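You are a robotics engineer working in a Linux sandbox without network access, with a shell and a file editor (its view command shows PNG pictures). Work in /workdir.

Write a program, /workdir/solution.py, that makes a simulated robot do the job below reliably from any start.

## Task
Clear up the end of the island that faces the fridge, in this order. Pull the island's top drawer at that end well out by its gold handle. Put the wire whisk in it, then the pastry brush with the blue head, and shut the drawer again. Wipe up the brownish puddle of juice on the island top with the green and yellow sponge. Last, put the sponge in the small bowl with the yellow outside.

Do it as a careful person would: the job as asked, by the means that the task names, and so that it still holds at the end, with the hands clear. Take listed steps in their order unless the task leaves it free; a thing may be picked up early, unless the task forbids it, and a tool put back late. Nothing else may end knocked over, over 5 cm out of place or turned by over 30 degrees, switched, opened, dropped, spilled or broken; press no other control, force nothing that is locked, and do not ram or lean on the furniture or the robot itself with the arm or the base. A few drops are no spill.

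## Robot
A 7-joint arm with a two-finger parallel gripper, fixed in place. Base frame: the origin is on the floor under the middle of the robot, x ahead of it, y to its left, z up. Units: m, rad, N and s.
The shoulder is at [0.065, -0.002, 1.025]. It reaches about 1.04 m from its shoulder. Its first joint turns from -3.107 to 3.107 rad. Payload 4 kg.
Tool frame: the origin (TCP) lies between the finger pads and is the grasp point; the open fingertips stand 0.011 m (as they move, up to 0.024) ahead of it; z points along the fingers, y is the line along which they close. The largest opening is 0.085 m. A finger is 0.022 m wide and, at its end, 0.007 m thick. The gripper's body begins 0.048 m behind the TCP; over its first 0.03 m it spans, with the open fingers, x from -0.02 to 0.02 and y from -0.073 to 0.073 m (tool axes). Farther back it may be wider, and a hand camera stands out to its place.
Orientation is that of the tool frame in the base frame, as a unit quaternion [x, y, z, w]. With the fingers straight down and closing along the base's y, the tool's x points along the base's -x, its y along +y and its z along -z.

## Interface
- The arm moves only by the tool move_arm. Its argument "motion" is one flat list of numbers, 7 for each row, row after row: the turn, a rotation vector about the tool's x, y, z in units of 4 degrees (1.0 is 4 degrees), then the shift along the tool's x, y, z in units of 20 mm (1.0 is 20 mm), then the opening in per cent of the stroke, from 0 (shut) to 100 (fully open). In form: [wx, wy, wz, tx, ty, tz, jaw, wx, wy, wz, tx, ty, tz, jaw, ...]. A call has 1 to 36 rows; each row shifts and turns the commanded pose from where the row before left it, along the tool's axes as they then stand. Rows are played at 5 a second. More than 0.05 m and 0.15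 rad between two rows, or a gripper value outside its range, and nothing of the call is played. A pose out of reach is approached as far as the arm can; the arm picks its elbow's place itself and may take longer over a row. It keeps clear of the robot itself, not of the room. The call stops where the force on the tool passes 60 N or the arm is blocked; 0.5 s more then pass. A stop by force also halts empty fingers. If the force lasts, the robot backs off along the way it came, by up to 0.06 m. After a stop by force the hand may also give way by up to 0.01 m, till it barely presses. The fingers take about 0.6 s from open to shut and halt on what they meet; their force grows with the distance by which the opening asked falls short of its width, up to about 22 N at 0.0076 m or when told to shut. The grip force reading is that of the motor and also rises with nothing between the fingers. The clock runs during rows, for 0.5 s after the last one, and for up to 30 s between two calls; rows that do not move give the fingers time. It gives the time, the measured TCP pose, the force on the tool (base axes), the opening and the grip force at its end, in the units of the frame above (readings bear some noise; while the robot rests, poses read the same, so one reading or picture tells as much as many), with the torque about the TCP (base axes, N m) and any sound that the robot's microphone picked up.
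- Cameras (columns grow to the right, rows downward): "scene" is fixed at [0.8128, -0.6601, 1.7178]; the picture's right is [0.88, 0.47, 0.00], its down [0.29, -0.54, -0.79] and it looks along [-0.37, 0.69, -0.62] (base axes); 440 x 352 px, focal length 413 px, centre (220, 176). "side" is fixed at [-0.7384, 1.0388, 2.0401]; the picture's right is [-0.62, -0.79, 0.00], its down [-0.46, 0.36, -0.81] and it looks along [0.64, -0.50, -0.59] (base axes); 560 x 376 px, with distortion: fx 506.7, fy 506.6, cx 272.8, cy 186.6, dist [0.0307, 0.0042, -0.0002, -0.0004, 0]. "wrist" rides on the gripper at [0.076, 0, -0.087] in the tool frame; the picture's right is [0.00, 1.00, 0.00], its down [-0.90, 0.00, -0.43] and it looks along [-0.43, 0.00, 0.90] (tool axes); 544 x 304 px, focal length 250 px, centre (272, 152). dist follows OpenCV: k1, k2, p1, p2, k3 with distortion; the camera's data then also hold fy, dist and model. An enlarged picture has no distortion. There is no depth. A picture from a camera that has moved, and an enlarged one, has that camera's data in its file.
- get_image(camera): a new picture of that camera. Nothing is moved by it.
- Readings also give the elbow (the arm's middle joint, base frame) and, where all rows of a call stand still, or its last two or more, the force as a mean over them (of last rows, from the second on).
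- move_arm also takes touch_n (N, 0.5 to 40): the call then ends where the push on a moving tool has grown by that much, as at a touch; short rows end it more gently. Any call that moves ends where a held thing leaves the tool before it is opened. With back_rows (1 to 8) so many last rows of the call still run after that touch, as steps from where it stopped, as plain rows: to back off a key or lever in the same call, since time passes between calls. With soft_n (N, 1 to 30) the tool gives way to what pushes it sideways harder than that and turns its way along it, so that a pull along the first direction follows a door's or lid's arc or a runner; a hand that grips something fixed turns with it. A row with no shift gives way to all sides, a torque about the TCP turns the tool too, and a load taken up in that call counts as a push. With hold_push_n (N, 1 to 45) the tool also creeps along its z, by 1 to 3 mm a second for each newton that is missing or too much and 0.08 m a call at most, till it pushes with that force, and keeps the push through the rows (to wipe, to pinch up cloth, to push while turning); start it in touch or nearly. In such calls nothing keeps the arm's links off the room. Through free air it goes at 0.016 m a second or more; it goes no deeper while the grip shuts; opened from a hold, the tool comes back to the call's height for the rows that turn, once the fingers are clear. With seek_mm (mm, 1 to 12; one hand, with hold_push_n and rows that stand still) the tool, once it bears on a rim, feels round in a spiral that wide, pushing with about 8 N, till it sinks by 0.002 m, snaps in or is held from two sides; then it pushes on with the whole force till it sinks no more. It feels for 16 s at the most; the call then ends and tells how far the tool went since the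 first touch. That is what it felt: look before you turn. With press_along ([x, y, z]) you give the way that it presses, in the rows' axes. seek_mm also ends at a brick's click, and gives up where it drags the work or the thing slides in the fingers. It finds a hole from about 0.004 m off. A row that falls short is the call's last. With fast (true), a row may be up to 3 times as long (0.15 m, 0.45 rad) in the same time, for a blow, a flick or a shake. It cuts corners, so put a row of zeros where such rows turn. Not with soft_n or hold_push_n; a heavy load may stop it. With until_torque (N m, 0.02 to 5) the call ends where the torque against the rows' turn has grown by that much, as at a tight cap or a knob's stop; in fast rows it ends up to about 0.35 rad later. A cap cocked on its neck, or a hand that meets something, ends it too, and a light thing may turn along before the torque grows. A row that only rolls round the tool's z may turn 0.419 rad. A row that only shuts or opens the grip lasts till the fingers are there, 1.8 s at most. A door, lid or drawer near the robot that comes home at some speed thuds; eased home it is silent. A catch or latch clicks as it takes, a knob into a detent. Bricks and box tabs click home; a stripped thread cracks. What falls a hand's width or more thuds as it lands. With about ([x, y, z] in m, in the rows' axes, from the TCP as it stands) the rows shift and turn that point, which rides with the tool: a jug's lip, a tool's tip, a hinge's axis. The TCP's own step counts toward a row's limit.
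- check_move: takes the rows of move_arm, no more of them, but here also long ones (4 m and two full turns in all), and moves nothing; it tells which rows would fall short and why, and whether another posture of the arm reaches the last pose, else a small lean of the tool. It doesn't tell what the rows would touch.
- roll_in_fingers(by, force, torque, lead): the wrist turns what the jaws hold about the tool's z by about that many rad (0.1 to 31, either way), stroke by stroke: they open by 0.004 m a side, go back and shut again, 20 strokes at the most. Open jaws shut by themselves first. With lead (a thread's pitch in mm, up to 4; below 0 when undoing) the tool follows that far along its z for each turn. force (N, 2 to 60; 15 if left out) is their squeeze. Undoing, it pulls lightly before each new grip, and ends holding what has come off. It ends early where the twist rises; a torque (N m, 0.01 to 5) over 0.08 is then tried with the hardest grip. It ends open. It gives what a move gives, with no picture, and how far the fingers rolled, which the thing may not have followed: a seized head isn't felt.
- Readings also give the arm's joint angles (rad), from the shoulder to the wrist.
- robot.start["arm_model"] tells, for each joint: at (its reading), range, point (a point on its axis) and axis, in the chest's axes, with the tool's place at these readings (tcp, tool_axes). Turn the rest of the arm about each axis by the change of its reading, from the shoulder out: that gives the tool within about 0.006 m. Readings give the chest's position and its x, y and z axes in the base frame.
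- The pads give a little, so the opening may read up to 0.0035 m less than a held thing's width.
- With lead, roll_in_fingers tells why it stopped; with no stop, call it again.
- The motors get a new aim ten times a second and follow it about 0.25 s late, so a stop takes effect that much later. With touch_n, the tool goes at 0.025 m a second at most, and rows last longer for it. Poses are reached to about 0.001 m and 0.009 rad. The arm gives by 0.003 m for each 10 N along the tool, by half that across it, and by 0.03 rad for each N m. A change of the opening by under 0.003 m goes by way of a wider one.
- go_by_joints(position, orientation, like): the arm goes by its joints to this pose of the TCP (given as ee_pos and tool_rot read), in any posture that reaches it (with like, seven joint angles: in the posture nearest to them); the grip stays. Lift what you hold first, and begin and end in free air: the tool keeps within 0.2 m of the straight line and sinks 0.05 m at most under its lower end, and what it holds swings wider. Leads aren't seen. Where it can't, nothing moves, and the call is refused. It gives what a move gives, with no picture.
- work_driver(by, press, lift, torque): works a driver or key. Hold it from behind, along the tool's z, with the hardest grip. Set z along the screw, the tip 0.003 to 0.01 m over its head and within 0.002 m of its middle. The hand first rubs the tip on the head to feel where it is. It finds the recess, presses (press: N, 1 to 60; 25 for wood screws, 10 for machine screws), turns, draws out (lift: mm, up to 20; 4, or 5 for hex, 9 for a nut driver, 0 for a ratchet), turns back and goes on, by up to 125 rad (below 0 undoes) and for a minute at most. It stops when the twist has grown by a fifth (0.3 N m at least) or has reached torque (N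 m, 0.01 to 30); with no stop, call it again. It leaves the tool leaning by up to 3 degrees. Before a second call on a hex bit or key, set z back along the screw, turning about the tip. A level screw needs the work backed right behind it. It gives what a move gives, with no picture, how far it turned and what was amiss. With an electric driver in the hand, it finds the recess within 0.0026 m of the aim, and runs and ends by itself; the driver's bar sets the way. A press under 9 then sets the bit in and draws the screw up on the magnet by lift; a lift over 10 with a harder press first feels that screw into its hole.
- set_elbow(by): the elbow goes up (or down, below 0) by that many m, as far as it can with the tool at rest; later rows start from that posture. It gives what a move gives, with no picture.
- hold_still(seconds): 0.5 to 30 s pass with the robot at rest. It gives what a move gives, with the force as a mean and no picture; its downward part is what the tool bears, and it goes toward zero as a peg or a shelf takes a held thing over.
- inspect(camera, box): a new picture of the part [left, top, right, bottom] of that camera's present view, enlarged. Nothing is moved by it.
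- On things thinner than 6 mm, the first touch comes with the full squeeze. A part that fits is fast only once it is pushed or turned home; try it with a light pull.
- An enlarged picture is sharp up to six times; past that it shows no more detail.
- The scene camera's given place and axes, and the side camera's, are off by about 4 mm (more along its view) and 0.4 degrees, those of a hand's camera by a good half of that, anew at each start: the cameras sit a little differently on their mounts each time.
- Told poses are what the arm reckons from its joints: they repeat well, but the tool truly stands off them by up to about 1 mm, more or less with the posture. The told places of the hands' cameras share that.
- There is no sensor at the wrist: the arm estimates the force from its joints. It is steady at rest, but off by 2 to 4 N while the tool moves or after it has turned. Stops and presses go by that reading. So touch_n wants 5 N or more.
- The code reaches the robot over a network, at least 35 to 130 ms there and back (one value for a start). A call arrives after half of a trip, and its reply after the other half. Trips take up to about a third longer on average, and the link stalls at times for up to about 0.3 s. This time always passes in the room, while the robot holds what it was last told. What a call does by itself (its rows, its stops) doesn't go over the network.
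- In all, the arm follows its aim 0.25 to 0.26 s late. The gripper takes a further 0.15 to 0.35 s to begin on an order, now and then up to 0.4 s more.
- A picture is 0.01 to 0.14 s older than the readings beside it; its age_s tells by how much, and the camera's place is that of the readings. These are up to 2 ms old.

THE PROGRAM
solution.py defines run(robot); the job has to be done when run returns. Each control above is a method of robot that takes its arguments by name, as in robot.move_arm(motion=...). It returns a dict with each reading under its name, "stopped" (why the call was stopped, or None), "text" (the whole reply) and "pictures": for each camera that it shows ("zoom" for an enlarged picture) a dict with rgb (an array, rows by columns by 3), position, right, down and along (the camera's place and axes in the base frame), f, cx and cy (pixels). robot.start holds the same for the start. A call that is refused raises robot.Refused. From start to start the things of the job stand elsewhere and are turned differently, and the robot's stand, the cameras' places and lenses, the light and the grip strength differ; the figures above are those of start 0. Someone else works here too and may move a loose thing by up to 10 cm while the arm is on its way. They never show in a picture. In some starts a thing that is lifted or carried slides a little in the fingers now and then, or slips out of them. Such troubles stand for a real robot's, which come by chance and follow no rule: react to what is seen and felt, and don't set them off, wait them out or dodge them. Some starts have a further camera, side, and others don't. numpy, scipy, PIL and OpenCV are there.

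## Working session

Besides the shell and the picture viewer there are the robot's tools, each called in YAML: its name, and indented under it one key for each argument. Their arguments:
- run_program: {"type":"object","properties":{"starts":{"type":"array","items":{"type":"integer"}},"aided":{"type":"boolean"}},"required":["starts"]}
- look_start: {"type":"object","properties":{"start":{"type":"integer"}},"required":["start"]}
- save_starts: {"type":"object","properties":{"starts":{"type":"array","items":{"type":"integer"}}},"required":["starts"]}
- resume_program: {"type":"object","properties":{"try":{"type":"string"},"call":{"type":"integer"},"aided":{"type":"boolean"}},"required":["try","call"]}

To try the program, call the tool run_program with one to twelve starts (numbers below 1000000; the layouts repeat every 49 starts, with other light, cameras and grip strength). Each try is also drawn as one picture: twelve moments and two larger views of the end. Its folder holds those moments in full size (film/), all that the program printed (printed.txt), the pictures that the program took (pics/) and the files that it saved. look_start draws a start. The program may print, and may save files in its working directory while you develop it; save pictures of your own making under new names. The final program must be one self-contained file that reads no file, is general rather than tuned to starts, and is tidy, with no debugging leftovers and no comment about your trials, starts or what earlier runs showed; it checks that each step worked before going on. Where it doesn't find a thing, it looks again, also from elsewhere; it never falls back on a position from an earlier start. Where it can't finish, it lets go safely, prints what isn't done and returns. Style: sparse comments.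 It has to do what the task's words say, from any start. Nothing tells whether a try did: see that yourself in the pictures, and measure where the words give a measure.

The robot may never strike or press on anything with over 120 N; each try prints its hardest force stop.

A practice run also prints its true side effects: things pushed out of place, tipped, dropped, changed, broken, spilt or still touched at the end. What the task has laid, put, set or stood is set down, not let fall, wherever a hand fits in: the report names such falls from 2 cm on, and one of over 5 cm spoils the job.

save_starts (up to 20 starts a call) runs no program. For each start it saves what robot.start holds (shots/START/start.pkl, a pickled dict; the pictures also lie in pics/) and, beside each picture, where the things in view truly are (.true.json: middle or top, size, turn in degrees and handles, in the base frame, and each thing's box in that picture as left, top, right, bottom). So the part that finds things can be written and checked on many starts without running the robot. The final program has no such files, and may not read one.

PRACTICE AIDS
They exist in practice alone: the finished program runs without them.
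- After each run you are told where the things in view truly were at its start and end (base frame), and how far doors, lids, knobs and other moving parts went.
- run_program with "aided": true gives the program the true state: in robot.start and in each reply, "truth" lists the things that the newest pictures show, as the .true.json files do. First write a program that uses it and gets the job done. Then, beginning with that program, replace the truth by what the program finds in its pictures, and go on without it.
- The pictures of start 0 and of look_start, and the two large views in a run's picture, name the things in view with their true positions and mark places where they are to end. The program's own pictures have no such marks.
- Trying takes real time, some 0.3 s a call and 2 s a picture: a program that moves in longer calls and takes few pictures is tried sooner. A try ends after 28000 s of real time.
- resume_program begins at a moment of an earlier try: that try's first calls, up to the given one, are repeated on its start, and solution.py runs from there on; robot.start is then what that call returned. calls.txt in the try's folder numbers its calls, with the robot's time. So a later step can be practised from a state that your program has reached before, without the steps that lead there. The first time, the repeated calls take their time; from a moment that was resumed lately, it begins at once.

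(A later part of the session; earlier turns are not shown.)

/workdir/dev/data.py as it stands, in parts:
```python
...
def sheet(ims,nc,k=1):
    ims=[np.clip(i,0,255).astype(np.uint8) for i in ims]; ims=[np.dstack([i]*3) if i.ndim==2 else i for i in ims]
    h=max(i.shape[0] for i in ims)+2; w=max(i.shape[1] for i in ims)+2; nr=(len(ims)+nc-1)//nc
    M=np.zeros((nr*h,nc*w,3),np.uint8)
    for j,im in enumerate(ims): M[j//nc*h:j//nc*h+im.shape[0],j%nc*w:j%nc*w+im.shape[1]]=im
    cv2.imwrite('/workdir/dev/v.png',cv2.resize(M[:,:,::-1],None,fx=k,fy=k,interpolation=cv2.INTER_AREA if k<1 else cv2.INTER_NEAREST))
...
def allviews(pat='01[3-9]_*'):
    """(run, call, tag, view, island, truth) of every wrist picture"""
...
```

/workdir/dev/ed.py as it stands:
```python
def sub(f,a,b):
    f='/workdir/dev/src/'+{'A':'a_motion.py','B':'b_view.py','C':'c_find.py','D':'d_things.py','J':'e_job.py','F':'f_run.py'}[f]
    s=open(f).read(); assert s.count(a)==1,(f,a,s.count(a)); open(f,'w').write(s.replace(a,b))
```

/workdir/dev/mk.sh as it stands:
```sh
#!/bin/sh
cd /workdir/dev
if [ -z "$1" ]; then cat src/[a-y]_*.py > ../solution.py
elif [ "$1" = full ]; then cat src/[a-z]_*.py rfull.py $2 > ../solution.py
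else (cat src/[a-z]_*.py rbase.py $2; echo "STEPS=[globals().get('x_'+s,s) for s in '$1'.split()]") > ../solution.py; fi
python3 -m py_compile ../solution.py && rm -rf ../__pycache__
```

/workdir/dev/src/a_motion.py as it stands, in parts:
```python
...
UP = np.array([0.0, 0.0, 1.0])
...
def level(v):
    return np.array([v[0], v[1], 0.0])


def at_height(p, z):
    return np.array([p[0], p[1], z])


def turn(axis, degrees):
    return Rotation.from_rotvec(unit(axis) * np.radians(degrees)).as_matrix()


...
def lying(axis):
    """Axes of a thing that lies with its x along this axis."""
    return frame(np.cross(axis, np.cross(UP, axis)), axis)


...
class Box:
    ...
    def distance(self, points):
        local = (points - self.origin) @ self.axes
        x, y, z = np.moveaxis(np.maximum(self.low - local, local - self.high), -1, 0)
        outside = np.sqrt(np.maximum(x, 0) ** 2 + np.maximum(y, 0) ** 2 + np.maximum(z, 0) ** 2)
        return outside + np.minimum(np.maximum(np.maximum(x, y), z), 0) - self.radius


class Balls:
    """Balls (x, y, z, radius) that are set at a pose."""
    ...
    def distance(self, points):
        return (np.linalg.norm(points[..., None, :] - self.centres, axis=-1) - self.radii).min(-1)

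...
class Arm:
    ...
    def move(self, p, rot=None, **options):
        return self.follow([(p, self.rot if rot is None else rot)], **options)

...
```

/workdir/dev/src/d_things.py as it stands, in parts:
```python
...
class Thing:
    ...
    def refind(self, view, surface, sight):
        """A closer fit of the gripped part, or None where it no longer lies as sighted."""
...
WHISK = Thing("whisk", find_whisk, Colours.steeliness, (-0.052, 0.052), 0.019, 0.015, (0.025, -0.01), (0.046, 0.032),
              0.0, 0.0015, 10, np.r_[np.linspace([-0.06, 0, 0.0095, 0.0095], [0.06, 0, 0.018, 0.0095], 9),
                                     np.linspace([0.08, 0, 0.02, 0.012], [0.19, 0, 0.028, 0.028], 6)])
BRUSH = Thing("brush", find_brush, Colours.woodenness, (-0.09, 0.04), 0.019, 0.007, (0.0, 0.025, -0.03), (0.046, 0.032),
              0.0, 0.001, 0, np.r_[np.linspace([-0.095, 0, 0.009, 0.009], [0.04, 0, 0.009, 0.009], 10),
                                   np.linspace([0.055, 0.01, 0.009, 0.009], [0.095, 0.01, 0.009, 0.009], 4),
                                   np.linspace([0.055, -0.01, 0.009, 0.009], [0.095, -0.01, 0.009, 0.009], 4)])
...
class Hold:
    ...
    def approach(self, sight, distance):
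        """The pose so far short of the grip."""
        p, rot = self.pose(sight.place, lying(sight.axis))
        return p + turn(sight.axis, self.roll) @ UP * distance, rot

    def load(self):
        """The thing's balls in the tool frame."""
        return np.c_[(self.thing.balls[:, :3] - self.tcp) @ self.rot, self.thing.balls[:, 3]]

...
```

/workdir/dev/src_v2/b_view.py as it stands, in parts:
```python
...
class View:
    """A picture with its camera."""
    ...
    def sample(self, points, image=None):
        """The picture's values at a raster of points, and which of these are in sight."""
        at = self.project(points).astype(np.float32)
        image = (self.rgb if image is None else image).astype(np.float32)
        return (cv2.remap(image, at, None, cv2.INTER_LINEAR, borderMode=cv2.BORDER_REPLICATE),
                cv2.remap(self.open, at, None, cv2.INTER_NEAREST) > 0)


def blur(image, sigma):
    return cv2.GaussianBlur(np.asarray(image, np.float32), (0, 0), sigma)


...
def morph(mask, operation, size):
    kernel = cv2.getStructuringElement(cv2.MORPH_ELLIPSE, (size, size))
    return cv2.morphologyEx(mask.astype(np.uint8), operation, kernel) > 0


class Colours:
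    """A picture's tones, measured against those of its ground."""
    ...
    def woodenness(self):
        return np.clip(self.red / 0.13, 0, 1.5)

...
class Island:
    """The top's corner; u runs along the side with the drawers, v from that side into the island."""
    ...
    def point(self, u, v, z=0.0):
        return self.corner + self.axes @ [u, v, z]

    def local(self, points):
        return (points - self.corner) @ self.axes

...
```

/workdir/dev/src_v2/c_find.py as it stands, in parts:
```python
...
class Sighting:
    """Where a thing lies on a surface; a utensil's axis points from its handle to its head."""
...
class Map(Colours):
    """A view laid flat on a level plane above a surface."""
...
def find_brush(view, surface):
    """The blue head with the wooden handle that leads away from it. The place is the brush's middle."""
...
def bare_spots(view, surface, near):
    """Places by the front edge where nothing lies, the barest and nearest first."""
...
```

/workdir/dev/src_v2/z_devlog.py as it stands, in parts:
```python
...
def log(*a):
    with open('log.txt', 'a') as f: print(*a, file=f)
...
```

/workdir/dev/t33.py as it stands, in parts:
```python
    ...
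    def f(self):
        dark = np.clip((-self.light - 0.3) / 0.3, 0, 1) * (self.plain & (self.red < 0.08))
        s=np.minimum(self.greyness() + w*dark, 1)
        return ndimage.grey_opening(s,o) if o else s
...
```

```bash
cd /workdir/dev; cat t27.py t33.py; ls -la /tmp/*.pkl; cat > t43.py <<'E'
from data import *
ims=[]
for r,k,tag,mk,isl,T in allviews('033_start215'):
    if k in (10,92,98):
        v=mk(); f=Map(v,isl,0.008,0.0015,np.array([.17,.47,0]),.2)
        ims+= [f.rgb*f.seen[...,None], 160*np.where(f.on_top,f.woodenness(),.3), 128+500*f.yellow, 200+150*f.light]
        print(f.ground,find_brush(v,isl))
sheet(ims,4,1.2)
E
python3 t43.py
```

```text
from data import *
import sys
def own(self): return np.clip((self.red - 0.02) / 0.07, 0, 1)
def soft2(self): return np.clip(self.red/0.13,0,1.5)
st={0:[],1:[]}
for r,k,tag,V,isl,T in allviews(sys.argv[1]):
    t=T['pastry brush']
    if tag not in('survey','brush') or 'pastry brush' not in T['_now'] or abs(t['centre'][2]-.916)>.004: continue
    v=V(); a=turn(UP,t['yaw'])@[1,0,0]
    if v.position[2]<1.18 or not v.sample(np.array(t['centre'])+np.linspace(-.1,.1,9)[None,:,None]*a)[1].all(): continue
    o=[]
    for i,sh in enumerate((own,soft2)):
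        Colours.woodenness=sh; s=find_brush(v,isl); o.append(s)
        st[i].append([np.nan]*2 if s is None else [np.linalg.norm(level(s.place-t['centre']))*1e3,abs(np.degrees(np.cross(a,s.axis)[2]))])
    if any(not(x[-1][0]<5 and x[-1][1]<2.5) for x in st.values()): print(r,k,err(o[0],t),err(o[1],t))
for i in st: print(len(st[i]),np.isnan(st[i]).sum()//2,np.nanmean(st[i],0),np.nanmax(st[i],0))
from data import *
from multiprocessing import Pool
cv2.setNumThreads(1)
D=[]
for r,k,tag,v,isl,T in saved():
    t=T['whisk']; a=turn(UP,t['yaw'])@[1,0,0]; h=np.array(t['centre'])-a*.076
    if abs(t['centre'][2]-.937)<.003 and tag in('whisk','survey') and v.sample(np.array([[at_height(h,.925)+a*x for x in np.linspace(-.07,.19,20)]]))[1].all(): D.append((r,k,v,isl,h,a))
def mk(w,o):
    def f(self):
        dark = np.clip((-self.light - 0.3) / 0.3, 0, 1) * (self.plain & (self.red < 0.08))
        s=np.minimum(self.greyness() + w*dark, 1)
        return ndimage.grey_opening(s,o) if o else s
    return f
src=open('src/c_find.py').read(); a=src.index('def find_whisk'); b=src.index('def find_brush'); F=src[a:b]
F2=F.replace("- 0.15 * flat.strip(grey, pose, [-0.07, -0.064, 0.064, 0.07], [-0.006, 0.006]).mean())","- 0.25 * flat.strip(grey, pose, [-0.088, -0.08, -0.072, -0.064, 0.064, 0.07], [-0.005, 0.005]).mean())")
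def one(i):
    r,k,v,isl,h,a=D[i]; s=find_whisk(v,isl)
    return [np.nan]*4 if s is None else [s.score,(s.place-h)@a*1e3,(s.place-h)@np.cross(UP,a)*1e3,np.degrees(np.arctan2(np.cross(a,s.axis)[2],a@s.axis))]

with Pool(2) as P: o=np.array(P.map(one,range(len(D))))
bad=[i for i in range(len(D)) if not(abs(o[i,1])<12 and abs(o[i,3])<8)]
print([(D[i][:2],o[i].round(2)) for i in bad]); sheet([D[i][2].rgb for i in bad],2)
-rw-r--r-- 1 agent agent  76794392 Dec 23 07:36 /tmp/bar.pkl
-rw-r--r-- 1 agent agent  27146335 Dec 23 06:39 /tmp/br.pkl
-rw-r--r-- 1 agent agent 177451813 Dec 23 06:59 /tmp/close.pkl
-rw-r--r-- 1 agent agent 242948476 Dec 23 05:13 /tmp/rims.pkl
-rw-r--r-- 1 agent agent 719686259 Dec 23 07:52 /tmp/views.pkl
-rw-r--r-- 1 agent agent 122079439 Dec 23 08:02 /tmp/wh.pkl
-rw-r--r-- 1 agent agent 216161381 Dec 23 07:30 /tmp/wh0.pkl
[np.float32(5.5390706), np.float32(0.02010727), np.float32(0.22970438)] Sighting(place=array([0.129, 0.402, 0.909]), axis=array([0.622, 0.783, 0.   ]), score=np.float64(0.8488849401473999))
[np.float32(5.533019), np.float32(0.02527523), np.float32(0.23202658)] Sighting(place=array([0.211, 0.528, 0.909]), axis=array([-0.368, -0.93 ,  0.   ]), score=np.float64(0.7804011106491089))
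[np.float32(5.5418015), np.float32(0.018286228), np.float32(0.22850084)] Sighting(place=array([0.213, 0.528, 0.909]), axis=array([-0.348, -0.937,  0.   ]), score=np.float64(0.7037093639373779))
```

View /workdir/dev/v.png

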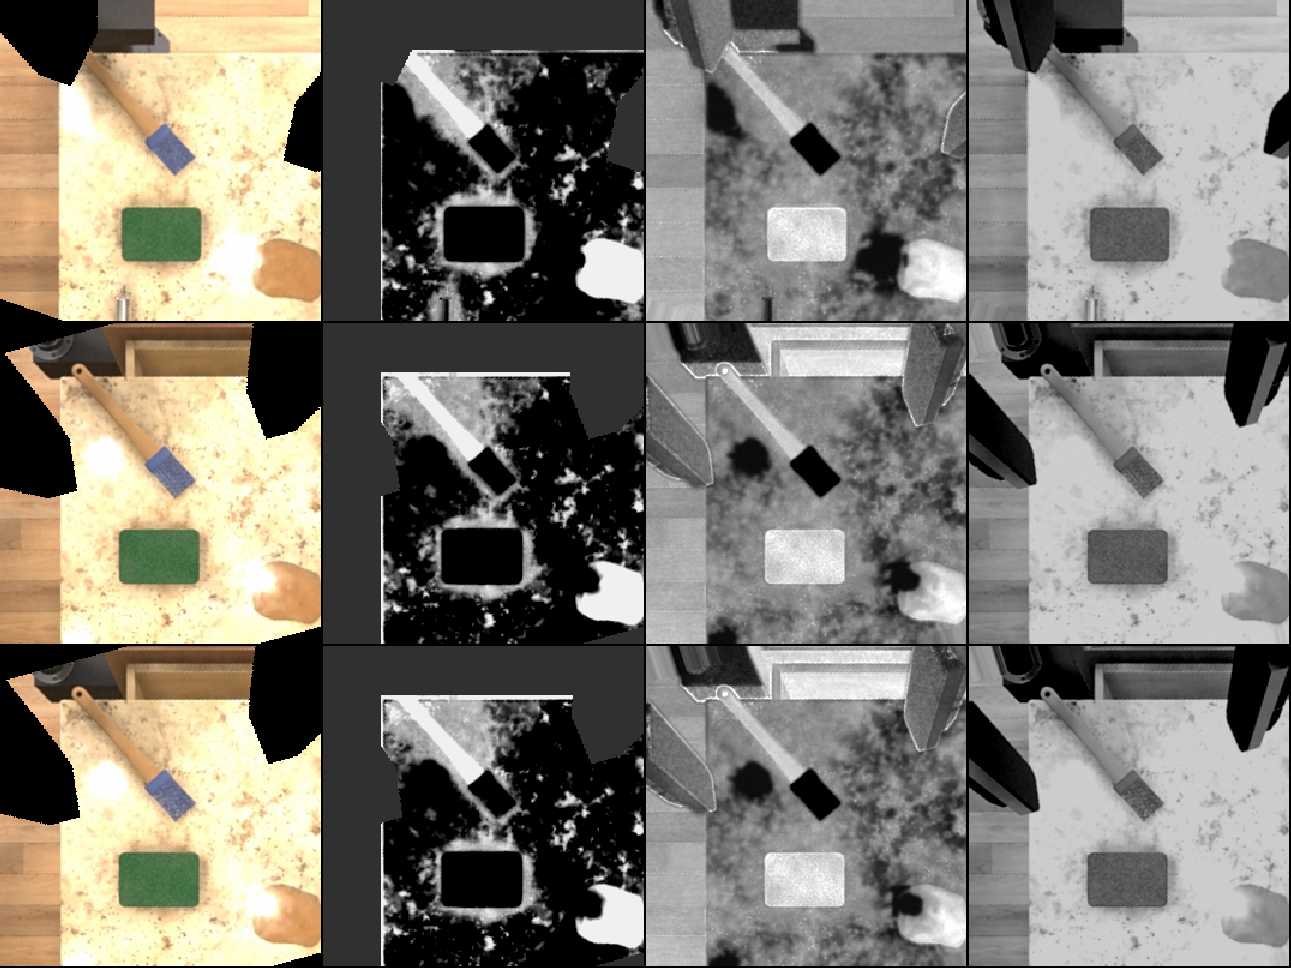

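```bash
cd /workdir/dev; cat > t44.py <<'E'
from data import *
D=[]
for pat in ('01[3-9]_*','0[23][0-9]_*'):
  for r,k,tag,V,isl,T in allviews(pat):
    t=T.get('pastry brush')
    if not t or tag not in('survey','brush') or 'pastry brush' not in T['_now'] or abs(t['centre'][2]-.916)>.002: continue
    v=V(); a=turn(UP,t['yaw'])@[1,0,0]
    if v.position[2]<1.18:
        if tag=='brush' and np.linalg.norm(v.position-t['centre'])<.25: D.append(('close',r,k,V(w=.046).__dict__,(isl.corner,isl.u),t))
    elif v.sample(np.array(t['centre'])+np.linspace(-.1,.1,9)[None,:,None]*a)[1].all(): D.append(('far',r,k,v.__dict__,(isl.corner,isl.u),t))
pickle.dump(D,open('/tmp/br2.pkl','wb')); print(len(D),sum(d[0]=='far' for d in D))
E
time python3 t44.py
cat > t45.py <<'E'
from data import *
from multiprocessing import Pool
cv2.setNumThreads(1)
D=pickle.load(open('/tmp/br2.pkl','rb'))
VAR={'now':Colours.woodenness,'cap2.5':lambda s:np.clip(s.red/.13,0,2.5),
 'floor':lambda s:np.clip((s.red-max(0,.12-s.ground[1]))/.13,0,1.5),
 'ry':lambda s:np.clip((s.red+s.yellow/2)/.2,0,2)}
def one(a):
    i,name,gain=a; kind,r,k,vd,ii,t=D[i]; Colours.woodenness=VAR[name]
    v=View.__new__(View); v.__dict__=dict(vd); isl=Island(*ii); ax=turn(UP,t['yaw'])@[1,0,0]
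    if gain:
        f=Map(v,isl,0,.01,np.array(t['centre']),.2); g=np.median(f.rgb[f.on_top][:,1]); v.rgb=np.clip(v.rgb*max(1,gain/g),0,255).astype(np.uint8)
    s=find_brush(v,isl) if kind=='far' else BRUSH.refind(v,isl,Sighting(at_height(t['centre'],isl.top)+np.cross(UP,ax)*.003,ax))
    return [kind=='far']+([np.nan]*3 if s is None else [np.linalg.norm(level(s.place-t['centre']))*1e3,np.degrees(np.arccos(min(1,ax@s.axis))),s.score])
import sys
for name in sys.argv[1:]:
  for gain in (0,248):
    with Pool(2) as P: o=np.array(P.map(one,[(i,name,gain) for i in range(len(D))]))
    for far in (1,0):
        x=o[o[:,0]==far][:,1:]; print(name,gain,'far' if far else 'close',len(x),'none',np.isnan(x[:,0]).sum(),'bad',((x[:,0]>8)|(x[:,1]>5)).sum(),np.nanmedian(x,0).round(2),np.nanpercentile(x[:,:2],95,axis=0).round(1),flush=True)
E
time python3 t45.py now cap2.5 floor ry
```

```text
747 490
now 0 far 490 none 6 bad 10 [2.75 1.66 1.36] [5.8 3.4]
now 0 close 257 none 31 bad 1 [0.62 0.33 0.72] [2.  0.9]
now 248 far 490 none 30 bad 43 [4.45 2.04 1.38] [9.  3.9]
now 248 close 257 none 39 bad 4 [0.89 0.66 0.68] [4.  3.6]
cap2.5 0 far 490 none 3 bad 3 [2.77 1.65 1.36] [5.4 3.3]
cap2.5 0 close 257 none 31 bad 1 [0.62 0.33 0.72] [2.  0.9]
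cap2.5 248 far 490 none 26 bad 25 [4.28 2.01 1.49] [8.  3.6]
cap2.5 248 close 257 none 39 bad 4 [0.89 0.66 0.68] [4.  3.6]
floor 0 far 490 none 7 bad 3 [2.59 1.8  1.28] [4.8 3.5]
floor 0 close 257 none 31 bad 1 [0.62 0.33 0.72] [2.  0.9]
floor 248 far 490 none 30 bad 5 [3.36 2.35 1.24] [6.6 3.7]
floor 248 close 257 none 39 bad 4 [0.89 0.66 0.68] [4.  3.6]
ry 0 far 490 none 3 bad 3 [2.67 1.7  1.34] [5.1 3.5]
ry 0 close 257 none 31 bad 1 [0.62 0.33 0.72] [2.  0.9]
ry 248 far 490 none 26 bad 15 [3.78 2.03 1.42] [7.5 3.5]
ry 248 close 257 none 39 bad 4 [0.89 0.66 0.68] [4.  3.6]
real	0m21.390s
user	0m12.024s
sys	0m9.239s

real	5m58.384s
user	10m26.397s
sys	1m2.050s
```

```bash
cd /workdir/dev; sed -i "s/ 'ry':/ 'both':lambda s:np.clip((s.red-max(0,.12-s.ground[1]))\/.13,0,2.2),'ry':/; s/Colours.woodenness=VAR\[name\]/Colours.woodenness=BRUSH.shade=VAR[name]/" t45.py; cat >> t45.py <<'E'
    bad=[i for i in range(len(D)) if o[i,0] and not(o[i,1]<8 and o[i,2]<5)]; print([(D[i][1],D[i][2],*o[i,1:3].round(0).tolist()) for i in bad])
    if not gain: print('close',[(D[i][1],D[i][2]) for i in range(len(D)) if not o[i,0] and not(o[i,1]<8 and o[i,2]<5)])
E
time python3 t45.py both
```

```text
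both 0 far 490 none 7 bad 3 [2.63 1.8  1.28] [4.9 3.5]
both 0 close 257 none 36 bad 1 [0.63 0.32 0.7 ] [2.  0.9]
[('018_89', 75, nan, nan), ('018_89', 77, 9.0, 3.0), ('021_121', 11, nan, nan), ('021_121', 63, nan, nan), ('022_136', 11, nan, nan), ('022_136', 71, nan, nan), ('032_100', 56, 2.0, 5.0), ('033_215', 164, nan, nan), ('033_264', 181, nan, nan), ('033_264', 224, 8.0, 2.0)]
close [('014_9', 87), ('018_82', 68), ('018_89', 79), ('020_96', 70), ('021_121', 66), ('021_121', 70), ('022_136', 74), ('023_140', 111), ('023_140', 115), ('023_140', 119), ('023_140', 123), ('023_140', 127), ('023_140', 131), ('023_140', 135), ('023_140', 139), ('023_140', 143), ('023_140', 147), ('023_140', 151), ('023_140', 155), ('023_140', 159), ('023_140', 163), ('023_140', 167), ('023_140', 171), ('023_140', 175), ('023_140', 179), ('023_140', 183), ('023_140', 187), ('023_140', 191), ('023_140', 195), ('023_140', 199), ('023_140', 203), ('023_140', 207), ('023_140', 211), ('023_140', 215), ('023_140', 219), ('023_140', 223), ('023_140', 227)]
both 248 far 490 none 30 bad 5 [3.47 2.35 1.24] [6.7 3.8]
both 248 close 257 none 42 bad 1 [0.83 0.37 0.71] [2.4 1.4]
[('013_7', 88, nan, nan), ('017_28', 11, nan, nan), ('018_89', 75, nan, nan), ('018_89', 77, 9.0, 3.0), ('021_112', 7, 8.0, 2.0), ('021_113', 75, nan, nan), ('021_119', 6, nan, nan), ('021_119', 9, nan, nan), ('021_119', 58, nan, nan), ('021_121', 11, nan, nan), ('021_121', 63, nan, nan), ('022_119', 6, nan, nan), ('022_119', 9, nan, nan), ('022_119', 81, nan, nan), ('022_127', 71, nan, nan), ('022_136', 11, nan, nan), ('022_136', 71, nan, nan), ('023_140', 80, 9.0, 3.0), ('028_159', 64, nan, nan), ('029_171', 62, 8.0, 2.0), ('029_177', 64, nan, nan), ('031_19', 155, nan, nan), ('032_117', 83, nan, nan), ('032_51', 65, 1.0, 5.0),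 ('032_68', 60, nan, nan), ('033_215', 137, nan, nan), ('033_215', 164, nan, nan), ('033_264', 79, nan, nan), ('033_264', 88, nan, nan), ('033_264', 100, nan, nan), ('033_264', 117, nan, nan), ('033_264', 133, nan, nan), ('033_264', 163, nan, nan), ('033_264', 181, nan, nan), ('033_264', 224, nan, nan)]
real	1m31.455s
user	2m36.719s
sys	0m16.011s
```

```bash
cd /workdir/dev; cat > e7.py <<'E'
from ed import sub
sub('B','''        return np.clip(self.red / 0.13, 0, 1.5)
''','''        """Stone whose red is at the camera's limit reads less red than it is."""
        lost = max(0, 0.12 - self.ground[1]) * (self.ground[0] + self.ground[1] > np.log(255))
        return np.clip((self.red - lost) / 0.13, 0, 2.2)
''')
E
python3 e7.py; time python3 t45.py now | cut -c1-700
```

```text
now 0 far 490 none 3 bad 3 [2.65 1.7  1.34] [5.  3.3]
now 0 close 257 none 32 bad 1 [0.61 0.32 0.72] [2. 1.]
[('018_89', 75, nan, nan), ('018_89', 77, 9.0, 3.0), ('032_100', 56, 2.0, 5.0), ('033_215', 164, nan, nan), ('033_264', 181, nan, nan), ('033_264', 224, 8.0, 2.0)]
close [('014_9', 87), ('018_89', 79), ('020_96', 70), ('023_140', 111), ('023_140', 115), ('023_140', 119), ('023_140', 123), ('023_140', 127), ('023_140', 131), ('023_140', 135), ('023_140', 139), ('023_140', 143), ('023_140', 147), ('023_140', 151), ('023_140', 155), ('023_140', 159), ('023_140', 163), ('023_140', 167), ('023_140', 171), ('023_140', 175), ('023_140', 179), ('023_140', 183), ('023_140', 187), ('023_140', 191), ('023_140', 195), ('023_140', 199), ('023_140', 203), ('023_140', 207), ('023_140', 211), ('023_140', 215), ('023_140', 219), ('023_140', 223), ('023_140', 227)]
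now 248 far 490 none 27 bad 5 [3.4  2.35 1.24] [6.7 3.8]
now 248 close 257 none 41 bad 1 [0.81 0.37 0.71] [2.6 1.5]
[('013_7', 88, nan, nan), ('017_28', 11, nan, nan), ('018_89', 75, nan, nan), ('018_89', 77, 9.0, 3.0), ('021_112', 7, 8.0, 2.0), ('021_113', 75, nan, nan), ('021_119', 6, nan, nan), ('021_119', 9, nan, nan), ('021_119', 58, nan, nan), ('022_119', 6, nan, nan), ('022_119', 9, nan, nan), ('022_119', 81, nan, nan), ('022_127', 71, nan, nan), ('022_136', 71, nan, nan), ('023_140', 80, 9.0, 3.0), ('028_159', 64, nan, nan), ('029_171', 62, 8.0, 2.0), ('029_177', 64, nan, nan), ('031_19', 155, nan, nan), ('032_117', 83, nan, nan), ('032_51', 65, 1.0, 5.0), ('032_68', 60, nan, nan), ('033_215', 137, nan, nan), ('033_215', 164, nan, nan), ('033_264', 79, nan, nan), ('033_264', 88, nan, nan), ('033_2
real	1m32.183s
user	2m40.986s
sys	0m14.706s
```

```bash
cd /workdir/dev; grep -L "touch_n': 6} .* w 0.0 " ../runs/0[23][0-9]_*/log.txt; cat > t46.py <<'E'
from data import *
ims=[]
for r,k,tag,mk,isl,T in allviews('033_start264'):
    if k in (10,):
        v=mk(); f=Map(v,isl,0.0,0.002)
        odd = morph((np.abs(blur(f.red, 1)) > 0.07) | (np.abs(blur(f.yellow, 1)) > 0.1), cv2.MORPH_OPEN, 7)
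        ims+= [f.rgb*f.seen[...,None], 255*(f.on_top&~odd)]
        print([isl.local(p) for p in bare_spots(v,isl,np.array([.17,.5,.9]))])
sheet(ims,4,1.2)
E
python3 t46.py
```

```text
../runs/023_start146/log.txt
../runs/033_start264/log.txt
[array([0.522, 0.19 , 0.   ])]
```

View /workdir/dev/v.png

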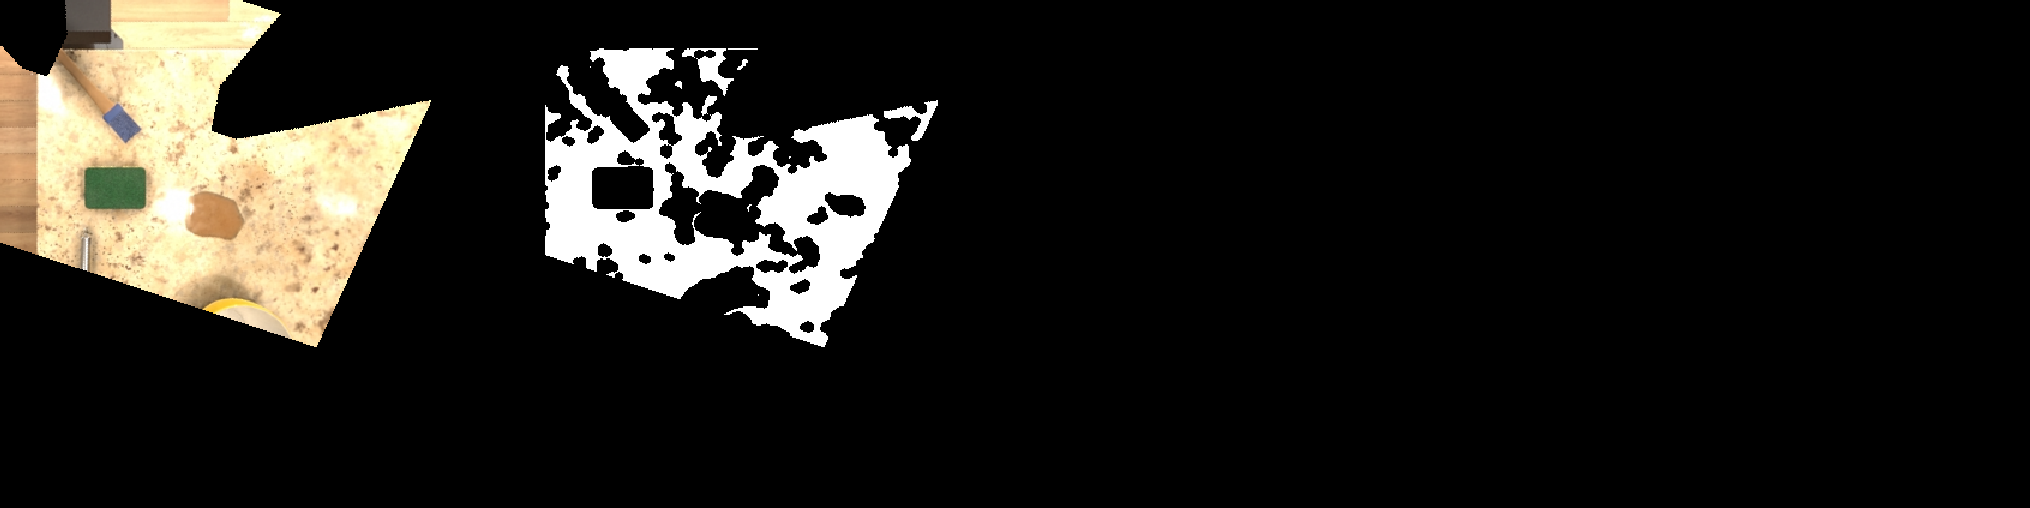

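```bash
cd /workdir/dev; cat > e8.py <<'E'
from ed import sub
sub('C','''    odd = morph((np.abs(blur(flat.red, 1)) > 0.07) | (np.abs(blur(flat.yellow, 1)) > 0.1), cv2.MORPH_OPEN, 7)
''','''    tint = np.maximum(np.abs(blur(flat.red, 1)) / 0.07, np.abs(blur(flat.yellow, 1)) / 0.1)
    odd = morph(tint > max(1, 2.5 * np.median(tint[flat.on_top])), cv2.MORPH_OPEN, 7)
''')
sub('J','''            arm.opening = hold.opening
            if arm.move(*hold.approach(sight, 0.04)) and arm.move(*hold.approach(sight, 0), step=0.005, touch_n=8):
''','''            arm.opening, (grip, rot) = hold.opening, hold.approach(sight, 0)
            if arm.move(*hold.approach(sight, 0.04)):
                arm.move(grip, rot, step=0.005, touch_n=8)
            if np.linalg.norm(arm.p - grip) < 0.005:
''')
E
cat > t47.py <<'E'
from data import *
seen={}; out=[]
for r,k,tag,mk,isl,T in allviews('0[23][0-9]_*'):
    seen[r]=seen.get(r,0)+1
    if seen[r]==3:
        v=mk(); S=list(bare_spots(v,isl,isl.point(.2,.2)))
        b=T['pastry brush']; w=T['whisk']; A=lambda t:turn(UP,t['yaw'])@[1,0,0]
        sh=[Balls(BRUSH.balls,at_height(b['centre'],.91),lying(A(b))),Balls(WHISK.balls,at_height(w['centre']-A(w)*.078,.91),lying(A(w))),Balls(np.array([[0,0,0,.045]]),np.array(T['sponge']['centre']),np.eye(3))]
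        out.append((len(S),round(float(min([s.distance(p) for p in S[:2] for s in sh],default=1)),3),r))
print(sorted(out)[:8]); print(sorted(out,key=lambda o:o[1])[:6])
E
python3 t47.py; python3 e8.py; python3 t47.py
```

```text
[(1, 0.074, '031_10'), (1, 0.095, '020_49'), (1, 0.349, '033_264'), (2, 0.051, '029_169'), (4, 0.039, '030_196'), (4, 0.046, '021_106'), (4, 0.047, '023_145'), (4, 0.05, '033_215')]
[(16, 0.026, '021_109'), (7, 0.027, '028_158'), (7, 0.028, '029_177'), (9, 0.03, '021_103'), (13, 0.036, '030_198'), (8, 0.037, '023_139')]
[(2, 0.051, '029_169'), (3, 0.041, '020_49'), (4, 0.039, '030_196'), (4, 0.062, '021_120'), (5, 0.047, '023_145'), (5, 0.048, '032_108'), (5, 0.062, '022_120'), (6, 0.039, '023_144')]
[(16, 0.026, '021_109'), (14, 0.026, '028_158'), (13, 0.036, '030_198'), (13, 0.038, '021_103'), (14, 0.038, '033_198'), (6, 0.039, '023_144')]
```

```bash
cd /workdir/dev; awk 'length>120{print FILENAME":"FNR}' src/[a-y]_*.py; ./mk.sh full
```

```text
(no output)
```

run_program:
  starts: [250,252,260,279,280,285,288,287,289,249,267,313]
  aided: true

```text
start 250: the program ran to its end; ended at 261 s after 118 calls; force stops 0; side effects: none; picture: runs/034_start250/film.png
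truly, at the start (base frame, m): left top drawer middle [0.518, 0.604, 0.766], slid to 0.0 (shut 0.0, open 0.46); whisk middle [0.17, 0.82, 0.937], turned 90.0 degrees; pastry brush middle [0.319, 0.469, 0.916], turned 13.0 degrees; sponge middle [0.236, 0.576, 0.926]; cereal bowl middle [0.318, 0.855, 0.944], turned 117.0 degrees
truly, at the end (base frame, m): left top drawer middle [0.518, 0.603, 0.766], slid to 0.0008 (shut 0.0, open 0.46); whisk middle [0.33, 0.53, 0.769], turned 179.0 degrees; pastry brush middle [0.525, 0.504, 0.748], turned 0.0 degrees; sponge middle [0.319, 0.862, 0.952]; cereal bowl middle [0.318, 0.855, 0.944], turned 117.0 degrees; apple middle [0.237, 1.091, 0.955], turned 0.0 degrees; serving bowl middle [0.27, 1.1, 0.96], turned 0.0 degrees; orange middle [0.303, 1.121, 0.956], turned 39.0 degrees
truly, parts that move: left top drawer slides from 0 (shut) to 460 (open) mm: 0 at the start, 0 to 182.5 on the way, 0.8 at the end; kitchen scale tare button slides from 0 (shut) to 2 (open) mm: -0 at the start, -0 to -0 on the way, -0 at the end; right pantry door turns from 0 (shut) to 105 (open) degrees: 0 at the start, 0 to 0 on the way, 0 at the end; left pantry door turns from 0 (shut) to 95 (open) degrees: 0 at the start, 0 to 0 on the way, 0 at the end
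18 20 21 19 9 21 10 All done.

start 252: the program ran to its end; ended at 271 s after 134 calls; force stops 0; side effects: none; picture: runs/034_start252/film.png
truly, at the start (base frame, m): left top drawer middle [0.518, 0.604, 0.766], slid to 0.0 (shut 0.0, open 0.46); whisk middle [0.17, 0.82, 0.937], turned 90.0 degrees; pastry brush middle [0.172, 0.464, 0.916], turned -27.0 degrees; sponge middle [0.276, 0.6, 0.926]; cereal bowl middle [0.312, 0.86, 0.944], turned 97.0 degrees
truly, at the end (base frame, m): left top drawer middle [0.518, 0.604, 0.766], slid to 0.0 (shut 0.0, open 0.46); whisk middle [0.316, 0.493, 0.767], turned -177.0 degrees; pastry brush middle [0.338, 0.531, 0.748], turned 5.0 degrees; sponge middle [0.311, 0.863, 0.951]; cereal bowl middle [0.312, 0.86, 0.944], turned 97.0 degrees; apple middle [0.237, 1.091, 0.955], turned 0.0 degrees; serving bowl middle [0.27, 1.1, 0.96], turned 0.0 degrees; orange middle [0.303, 1.121, 0.956], turned 39.0 degrees
truly, parts that move: left top drawer slides from 0 (shut) to 460 (open) mm: 0 at the start, 0 to 182.5 on the way, 0 at the end; kitchen scale tare button slides from 0 (shut) to 2 (open) mm: -0 at the start, -0 to -0 on the way, -0 at the end; right pantry door turns from 0 (shut) to 105 (open) degrees: 0 at the start, 0 to 0 on the way, 0 at the end; left pantry door turns from 0 (shut) to 95 (open) degrees: 0 at the start, 0 to 0 on the way, 0 at the end
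17 20 20 36 11 20 10 All done.

start 260: the program ran to its end; ended at 289 s after 130 calls; force stops 0; side effects: none; picture: runs/034_start260/film.png
truly, at the start (base frame, m): left top drawer middle [0.418, 0.604, 0.766], slid to 0.0 (shut 0.0, open 0.46); whisk middle [0.07, 0.82, 0.937], turned 90.0 degrees; pastry brush middle [0.309, 0.501, 0.916], turned -27.0 degrees; sponge middle [0.033, 0.529, 0.926]; cereal bowl middle [0.276, 0.841, 0.944], turned -89.0 degrees
truly, at the end (base frame, m): left top drawer middle [0.418, 0.604, 0.766], slid to 0.0 (shut 0.0, open 0.46); whisk middle [0.265, 0.53, 0.769], turned 179.0 degrees; pastry brush middle [0.421, 0.505, 0.748], turned 0.0 degrees; sponge middle [0.28, 0.849, 0.953]; cereal bowl middle [0.276, 0.841, 0.944], turned -89.0 degrees; lemon middle [0.5, 0.97, 0.938], turned 0.0 degrees; apple middle [0.137, 1.091, 0.955], turned 0.0 degrees; serving bowl middle [0.17, 1.1, 0.96], turned 0.0 degrees; kitchen scale middle [0.62, 0.82, 0.919], turned 0.0 degrees
truly, parts that move: left top drawer slides from 0 (shut) to 460 (open) mm: 0 at the start, 0 to 182.5 on the way, 0 at the end; kitchen scale tare button slides from 0 (shut) to 2 (open) mm: -0 at the start, -0 to -0 on the way, -0 at the end; right pantry door turns from 0 (shut) to 105 (open) degrees: 0 at the start, 0 to 0 on the way, 0 at the end; left pantry door turns from 0 (shut) to 95 (open) degrees: 0 at the start, 0 to 0 on the way, 0 at the end
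14 22 28 20 11 23 12 All done.

start 279: the program ran to its end; ended at 300 s after 134 calls; force stops 0; side effects: none; picture: runs/034_start279/film.png
truly, at the start (base frame, m): left top drawer middle [0.318, 0.604, 0.766], slid to 0.0 (shut 0.0, open 0.46); whisk middle [0.029, 0.831, 0.937], turned 0.0 degrees; pastry brush middle [0.044, 0.432, 0.916], turned 170.0 degrees; sponge middle [0.065, 0.563, 0.926]; cereal bowl middle [0.277, 0.83, 0.944], turned 166.0 degrees
truly, at the end (base frame, m): left top drawer middle [0.318, 0.604, 0.766], slid to 0.0 (shut 0.0, open 0.46); whisk middle [0.253, 0.542, 0.767], turned -4.0 degrees; pastry brush middle [0.212, 0.503, 0.748], turned 180.0 degrees; sponge middle [0.276, 0.832, 0.95]; cereal bowl middle [0.277, 0.83, 0.944], turned 166.0 degrees; lemon middle [0.4, 0.97, 0.938], turned 0.0 degrees; kitchen scale middle [0.52, 0.82, 0.919], turned 0.0 degrees; kitchen scale tare button middle [0.575, 0.734, 0.929], slid to -0.0 (shut 0.0, open 0.002); water jug middle [0.32, 1.1, 1.015], turned -60.0 degrees; serving bowl middle [0.07, 1.1, 0.96], turned 0.0 degrees
truly, parts that move: left top drawer slides from 0 (shut) to 460 (open) mm: 0 at the start, 0 to 182.5 on the way, 0 at the end; kitchen scale tare button slides from 0 (shut) to 2 (open) mm: -0 at the start, -0 to -0 on the way, -0 at the end; right pantry door turns from 0 (shut) to 105 (open) degrees: 0 at the start, 0 to 0 on the way, 0 at the end; left pantry door turns from 0 (shut) to 95 (open) degrees: 0 at the start, 0 to 0 on the way, 0 at the end; dial turns from 0 (shut) to 355 (open) degrees: 0 at the start, 0 to 0 on the way, 0 at the end; blender speed dial turns from 0 (shut) to 120 (open) degrees: 0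 at the start, 0 to 0 on the way, 0 at the end
23 26 19 21 10 23 12 All done.

start 280: the program ran to its end; ended at 296 s after 130 calls; force stops 0; side effects: none; picture: runs/034_start280/film.png
truly, at the start (base frame, m): left top drawer middle [0.652, 0.274, 0.766], slid to 0.0 (shut 0.0, open 0.46); whisk middle [0.558, 0.672, 0.937], turned 45.0 degrees; pastry brush middle [0.474, 0.3, 0.916], turned -46.0 degrees; sponge middle [0.346, 0.443, 0.926]; cereal bowl middle [0.669, 0.57, 0.944], turned 84.0 degrees
truly, at the end (base frame, m): left top drawer middle [0.652, 0.274, 0.766], slid to 0.0 (shut 0.0, open 0.46); whisk middle [0.546, 0.281, 0.769], turned 139.0 degrees; pastry brush middle [0.59, 0.196, 0.753], turned -44.0 degrees; sponge middle [0.67, 0.571, 0.951]; cereal bowl middle [0.669, 0.57, 0.944], turned 84.0 degrees; apple middle [0.797, 0.816, 0.955], turned -45.0 degrees; serving bowl middle [0.827, 0.799, 0.96], turned -45.0 degrees; lemon middle [0.969, 0.474, 0.938], turned -45.0 degrees; orange middle [0.865, 0.791, 0.956], turned -6.0 degrees
truly, parts that move: left top drawer slides from 0 (shut) to 460 (open) mm: 0 at the start, 0 to 181.7 on the way, 0 at the end; kitchen scale tare button slides from 0 (shut) to 2 (open) mm: -0 at the start, -0 to -0 on the way, -0 at the end; right pantry door turns from 0 (shut) to 105 (open) degrees: 0 at the start, 0 to 0 on the way, 0 at the end; left pantry door turns from 0 (shut) to 95 (open) degrees: 0 at the start, 0 to 0 on the way, 0 at the end
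24 25 22 15 13 21 10 All done.

start 285: the program ran to its end; ended at 277 s after 129 calls; force stops 0; side effects: none; picture: runs/034_start285/film.png
truly, at the start (base frame, m): left top drawer middle [0.652, 0.274, 0.766], slid to 0.0 (shut 0.0, open 0.46); whisk middle [0.53, 0.639, 0.937], turned 49.0 degrees; pastry brush middle [0.445, 0.302, 0.916], turned -142.0 degrees; sponge middle [0.347, 0.446, 0.926]; cereal bowl middle [0.707, 0.594, 0.944], turned -45.0 degrees
truly, at the end (base frame, m): left top drawer middle [0.652, 0.274, 0.766], slid to 0.0 (shut 0.0, open 0.46); whisk middle [0.552, 0.284, 0.769], turned 136.0 degrees; pastry brush middle [0.576, 0.208, 0.748], turned 135.0 degrees; sponge middle [0.709, 0.596, 0.951]; cereal bowl middle [0.707, 0.594, 0.944], turned -45.0 degrees; apple middle [0.797, 0.816, 0.955], turned -45.0 degrees; serving bowl middle [0.827, 0.799, 0.96], turned -45.0 degrees; lemon middle [0.969, 0.474, 0.938], turned -45.0 degrees; orange middle [0.865, 0.791, 0.956], turned -6.0 degrees; water jug middle [1.004, 0.623, 1.015], turned -105.0 degrees
truly, parts that move: left top drawer slides from 0 (shut) to 460 (open) mm: 0 at the start, 0 to 181.7 on the way, 0 at the end; kitchen scale tare button slides from 0 (shut) to 2 (open) mm: -0 at the start, -0 to -0 on the way, -0 at the end; right pantry door turns from 0 (shut) to 105 (open) degrees: 0 at the start, 0 to 0 on the way, 0 at the end; left pantry door turns from 0 (shut) to 95 (open) degrees: 0 at the start, 0 to 0 on the way, 0 at the end
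18 26 22 19 12 21 11 All done.

start 288: the program ran to its end; ended at 298 s after 130 calls; force stops 0; side effects: none; picture: runs/034_start288/film.png
truly, at the start (base frame, m): left top drawer middle [0.518, 0.604, 0.766], slid to 0.0 (shut 0.0, open 0.46); whisk middle [0.17, 0.82, 0.937], turned 90.0 degrees; pastry brush middle [0.342, 0.49, 0.916], turned -67.0 degrees; sponge middle [0.161, 0.593, 0.926]; cereal bowl middle [0.425, 0.885, 0.944], turned -5.0 degrees
truly, at the end (base frame, m): left top drawer middle [0.518, 0.604, 0.766], slid to 0.0 (shut 0.0, open 0.46); whisk middle [0.332, 0.54, 0.761], turned -177.0 degrees; pastry brush middle [0.521, 0.506, 0.748], turned 0.0 degrees; sponge middle [0.43, 0.895, 0.953]; cereal bowl middle [0.425, 0.885, 0.944], turned -5.0 degrees; lemon middle [0.6, 0.97, 0.938], turned 0.0 degrees; serving bowl middle [0.27, 1.1, 0.96], turned 0.0 degrees; apple middle [0.237, 1.091, 0.955], turned 0.0 degrees; water jug middle [0.52, 1.1, 1.015], turned -60.0 degrees; kitchen scale middle [0.72, 0.82, 0.919], turned 0.0 degrees; orange middle [0.303, 1.121, 0.956], turned 39.0 degrees; kitchen scale tare button middle [0.775, 0.734, 0.929], slid to -0.0 (shut 0.0, open 0.002)
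truly, parts that move: left top drawer slides from 0 (shut) to 460 (open) mm: 0 at the start, 0 to 182.5 on the way, 0 at the end; kitchen scale tare button slides from 0 (shut) to 2 (open) mm: -0 at the start, -0 to -0 on the way, -0 at the end; right pantry door turns from 0 (shut) to 105 (open) degrees: 0 at the start, 0 to 0 on the way, 0 at the end; left pantry door turns from 0 (shut) to 95 (open) degrees: 0 at the start, 0 to 0 on the way, 0 at the end; dial turns from 0 (shut) to 355 (open) degrees: 0 at the start, 0 to 0 on the way, 0 at the end
14 20 32 17 11 27 9 All done.

start 287: the program ran to its end; ended at 330 s after 145 calls; force stops 0; side effects: pastry brush was dropped, not set down; pastry brush was let fall 20 cm into its place; picture: runs/034_start287/film.png
truly, at the start (base frame, m): left top drawer middle [0.718, 0.554, 0.766], slid to 0.0 (shut 0.0, open 0.46); whisk middle [0.37, 0.77, 0.937], turned 90.0 degrees; pastry brush middle [0.66, 0.436, 0.916], turned 31.0 degrees; sponge middle [0.376, 0.551, 0.926]; cereal bowl middle [0.623, 0.793, 0.944], turned 81.0 degrees
truly, at the end (base frame, m): left top drawer middle [0.718, 0.553, 0.766], slid to 0.0007 (shut 0.0, open 0.46); whisk middle [0.622, 0.661, 0.769], turned -2.0 degrees; pastry brush middle [0.616, 0.707, 0.747], turned -1.0 degrees; sponge middle [0.638, 0.795, 0.954]; cereal bowl middle [0.631, 0.786, 0.944], turned 90.0 degrees; lemon middle [0.8, 0.92, 0.938], turned 0.0 degrees; apple middle [0.437, 1.041, 0.955], turned 0.0 degrees; serving bowl middle [0.47, 1.05, 0.96], turned 0.0 degrees; kitchen scale middle [0.92, 0.77, 0.919], turned 0.0 degrees; orange middle [0.503, 1.071, 0.956], turned 39.0 degrees; water jug middle [0.72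, 1.05, 1.015], turned -60.0 degrees
truly, parts that move: left top drawer slides from 0 (shut) to 460 (open) mm: 0 at the start, 0 to 397.3 on the way, 0.7 at the end; left pantry door turns from 0 (shut) to 95 (open) degrees: 0 at the start, 0 to 0 on the way, 0 at the end; right pantry door turns from 0 (shut) to 105 (open) degrees: 0 at the start, 0 to 0 on the way, 0 at the end; kitchen scale tare button slides from 0 (shut) to 2 (open) mm: -0 at the start, -0 to -0 on the way, -0 at the end; dial turns from 0 (shut) to 355 (open) degrees: 0 at the start, 0 to 0 on the way, 0 at the end
17 21 38 27 11 21 10 All done.

start 289: the program ran to its end; ended at 276 s after 120 calls; force stops 0; side effects: none; picture: runs/034_start289/film.png
truly, at the start (base frame, m): left top drawer middle [0.468, 0.654, 0.766], slid to 0.0 (shut 0.0, open 0.46); whisk middle [0.12, 0.87, 0.937], turned 90.0 degrees; pastry brush middle [0.319, 0.506, 0.916], turned -105.0 degrees; sponge middle [0.083, 0.657, 0.926]; cereal bowl middle [0.25, 0.924, 0.944], turned -3.0 degrees
truly, at the end (base frame, m): left top drawer middle [0.468, 0.654, 0.766], slid to 0.0 (shut 0.0, open 0.46); whisk middle [0.315, 0.61, 0.769], turned -177.0 degrees; pastry brush middle [0.438, 0.578, 0.748], turned 1.0 degrees; sponge middle [0.25, 0.931, 0.952]; cereal bowl middle [0.25, 0.924, 0.944], turned -3.0 degrees; apple middle [0.187, 1.141, 0.955], turned 0.0 degrees; serving bowl middle [0.22, 1.15, 0.96], turned 0.0 degrees; orange middle [0.253, 1.171, 0.956], turned 39.0 degrees; lemon middle [0.55, 1.02, 0.938], turned 0.0 degrees
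truly, parts that move: left top drawer slides from 0 (shut) to 460 (open) mm: 0 at the start, 0 to 232.5 on the way, 0 at the end; right pantry door turns from 0 (shut) to 105 (open) degrees: 0 at the start, 0 to 0 on the way, 0 at the end; left pantry door turns from 0 (shut) to 95 (open) degrees: 0 at the start, 0 to 0 on the way, 0 at the end; kitchen scale tare button slides from 0 (shut) to 2 (open) mm: -0 at the start, -0 to -0 on the way, -0 at the end
14 27 22 18 10 19 10 All done.

start 249: the program ran to its end; ended at 253 s after 109 calls; force stops 0; side effects: none; picture: runs/034_start249/film.png
truly, at the start (base frame, m): left top drawer middle [0.722, 0.061, 0.766], slid to 0.0 (shut 0.0, open 0.46); whisk middle [0.629, 0.46, 0.937], turned 45.0 degrees; pastry brush middle [0.498, 0.089, 0.916], turned 109.0 degrees; sponge middle [0.409, 0.246, 0.926]; cereal bowl middle [0.842, 0.284, 0.944], turned -121.0 degrees
truly, at the end (base frame, m): left top drawer middle [0.722, 0.061, 0.766], slid to 0.0 (shut 0.0, open 0.46); whisk middle [0.564, 0.119, 0.769], turned 136.0 degrees; pastry brush middle [0.659, -0.007, 0.748], turned -45.0 degrees; sponge middle [0.846, 0.284, 0.951]; cereal bowl middle [0.842, 0.284, 0.944], turned -121.0 degrees; lemon middle [1.039, 0.262, 0.938], turned -45.0 degrees; kitchen scale middle [1.018, 0.071, 0.919], turned -45.0 degrees; water jug middle [1.075, 0.411, 1.015], turned -105.0 degrees; serving bowl middle [0.898, 0.587, 0.96], turned -45.0 degrees; apple middle [0.868, 0.604, 0.955], turned -45.0 degrees; orange middle [0.936, 0.579, 0.956], turned -6.0 degrees; kitchen scale tare button middle [0.996, -0.029, 0.929], slid to -0.0 (shut 0.0, open 0.002)
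truly, parts that move: left top drawer slides from 0 (shut) to 460 (open) mm: 0 at the start, 0 to 197.1 on the way, 0 at the end; kitchen scale tare button slides from 0 (shut) to 2 (open) mm: -0 at the start, -0 to -0 on the way, -0 at the end; left pantry door turns from 0 (shut) to 95 (open) degrees: 0 at the start, 0 to 0 on the way, 0 at the end; right pantry door turns from 0 (shut) to 105 (open) degrees: 0 at the start, 0 to 0 on the way, 0 at the end; dial turns from 0 (shut) to 355 (open) degrees: 0 at the start, 0 to 0 on the way, 0 at the end
16 17 20 16 10 20 10 All done.

start 267: the program ran to its end; ended at 289 s after 123 calls; force stops 0; side effects: none; picture: runs/034_start267/film.png
truly, at the start (base frame, m): left top drawer middle [0.722, 0.203, 0.766], slid to 0.0 (shut 0.0, open 0.46); whisk middle [0.633, 0.589, 0.937], turned -144.0 degrees; pastry brush middle [0.384, 0.294, 0.916], turned 146.0 degrees; sponge middle [0.449, 0.455, 0.926]; cereal bowl middle [0.802, 0.432, 0.944], turned 142.0 degrees
truly, at the end (base frame, m): left top drawer middle [0.722, 0.203, 0.766], slid to 0.0 (shut 0.0, open 0.46); whisk middle [0.56, 0.277, 0.769], turned -45.0 degrees; pastry brush middle [0.66, 0.134, 0.748], turned -45.0 degrees; sponge middle [0.804, 0.435, 0.951]; cereal bowl middle [0.802, 0.432, 0.944], turned 142.0 degrees; lemon middle [1.039, 0.403, 0.938], turned -45.0 degrees; kitchen scale middle [1.018, 0.213, 0.919], turned -45.0 degrees; water jug middle [1.075, 0.552, 1.015], turned -105.0 degrees; serving bowl middle [0.898, 0.729, 0.96], turned -45.0 degrees; apple middle [0.868, 0.746, 0.955], turned -45.0 degrees; orange middle [0.936, 0.721, 0.956], turned -6.0 degrees; kitchen scale tare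 button middle [0.996, 0.113, 0.929], slid to -0.0 (shut 0.0, open 0.002)
truly, parts that move: left top drawer slides from 0 (shut) to 460 (open) mm: 0 at the start, 0 to 197 on the way, 0 at the end; kitchen scale tare button slides from 0 (shut) to 2 (open) mm: -0 at the start, -0 to -0 on the way, -0 at the end; right pantry door turns from 0 (shut) to 105 (open) degrees: 0 at the start, 0 to 0 on the way, 0 at the end; left pantry door turns from 0 (shut) to 95 (open) degrees: 0 at the start, 0 to 0 on the way, 0 at the end
17 23 24 20 12 18 9 All done.

start 313: the program ran to its end; ended at 836 s after 323 calls; force stops 0; side effects: none; picture: runs/034_start313/film.png
truly, at the start (base frame, m): left top drawer middle [0.468, 0.554, 0.766], slid to 0.0 (shut 0.0, open 0.46); whisk middle [0.12, 0.77, 0.937], turned 90.0 degrees; pastry brush middle [0.132, 0.402, 0.916], turned 48.0 degrees; sponge middle [0.17, 0.56, 0.926]; cereal bowl middle [0.347, 0.792, 0.944], turned -116.0 degrees
truly, at the end (base frame, m): left top drawer middle [0.468, 0.554, 0.766], slid to 0.0 (shut 0.0, open 0.46); whisk middle [0.37, 0.539, 0.769], turned 79.0 degrees; pastry brush middle [0.318, 0.488, 0.748], turned 79.0 degrees; sponge middle [0.348, 0.795, 0.951]; cereal bowl middle [0.347, 0.792, 0.944], turned -116.0 degrees; lemon middle [0.55, 0.92, 0.938], turned 0.0 degrees; serving bowl middle [0.22, 1.05, 0.96], turned 0.0 degrees; apple middle [0.187, 1.041, 0.955], turned 0.0 degrees; water jug middle [0.47, 1.05, 1.015], turned -60.0 degrees; orange middle [0.253, 1.071, 0.956], turned 39.0 degrees; kitchen scale middle [0.67, 0.77, 0.919], turned 0.0 degrees
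truly, parts that move: left top drawer slides from 0 (shut) to 460 (open) mm: 0 at the start, 0 to 132.5 on the way, 0 at the end; left pantry door turns from 0 (shut) to 95 (open) degrees: 0 at the start, 0 to 0 on the way, 0 at the end; right pantry door turns from 0 (shut) to 105 (open) degrees: 0 at the start, 0 to 0 on the way, 0 at the end; kitchen scale tare button slides from 0 (shut) to 2 (open) mm: -0 at the start, -0 to -0 on the way, -0 at the end
21 20 22 219 9 22 10 All done.
```

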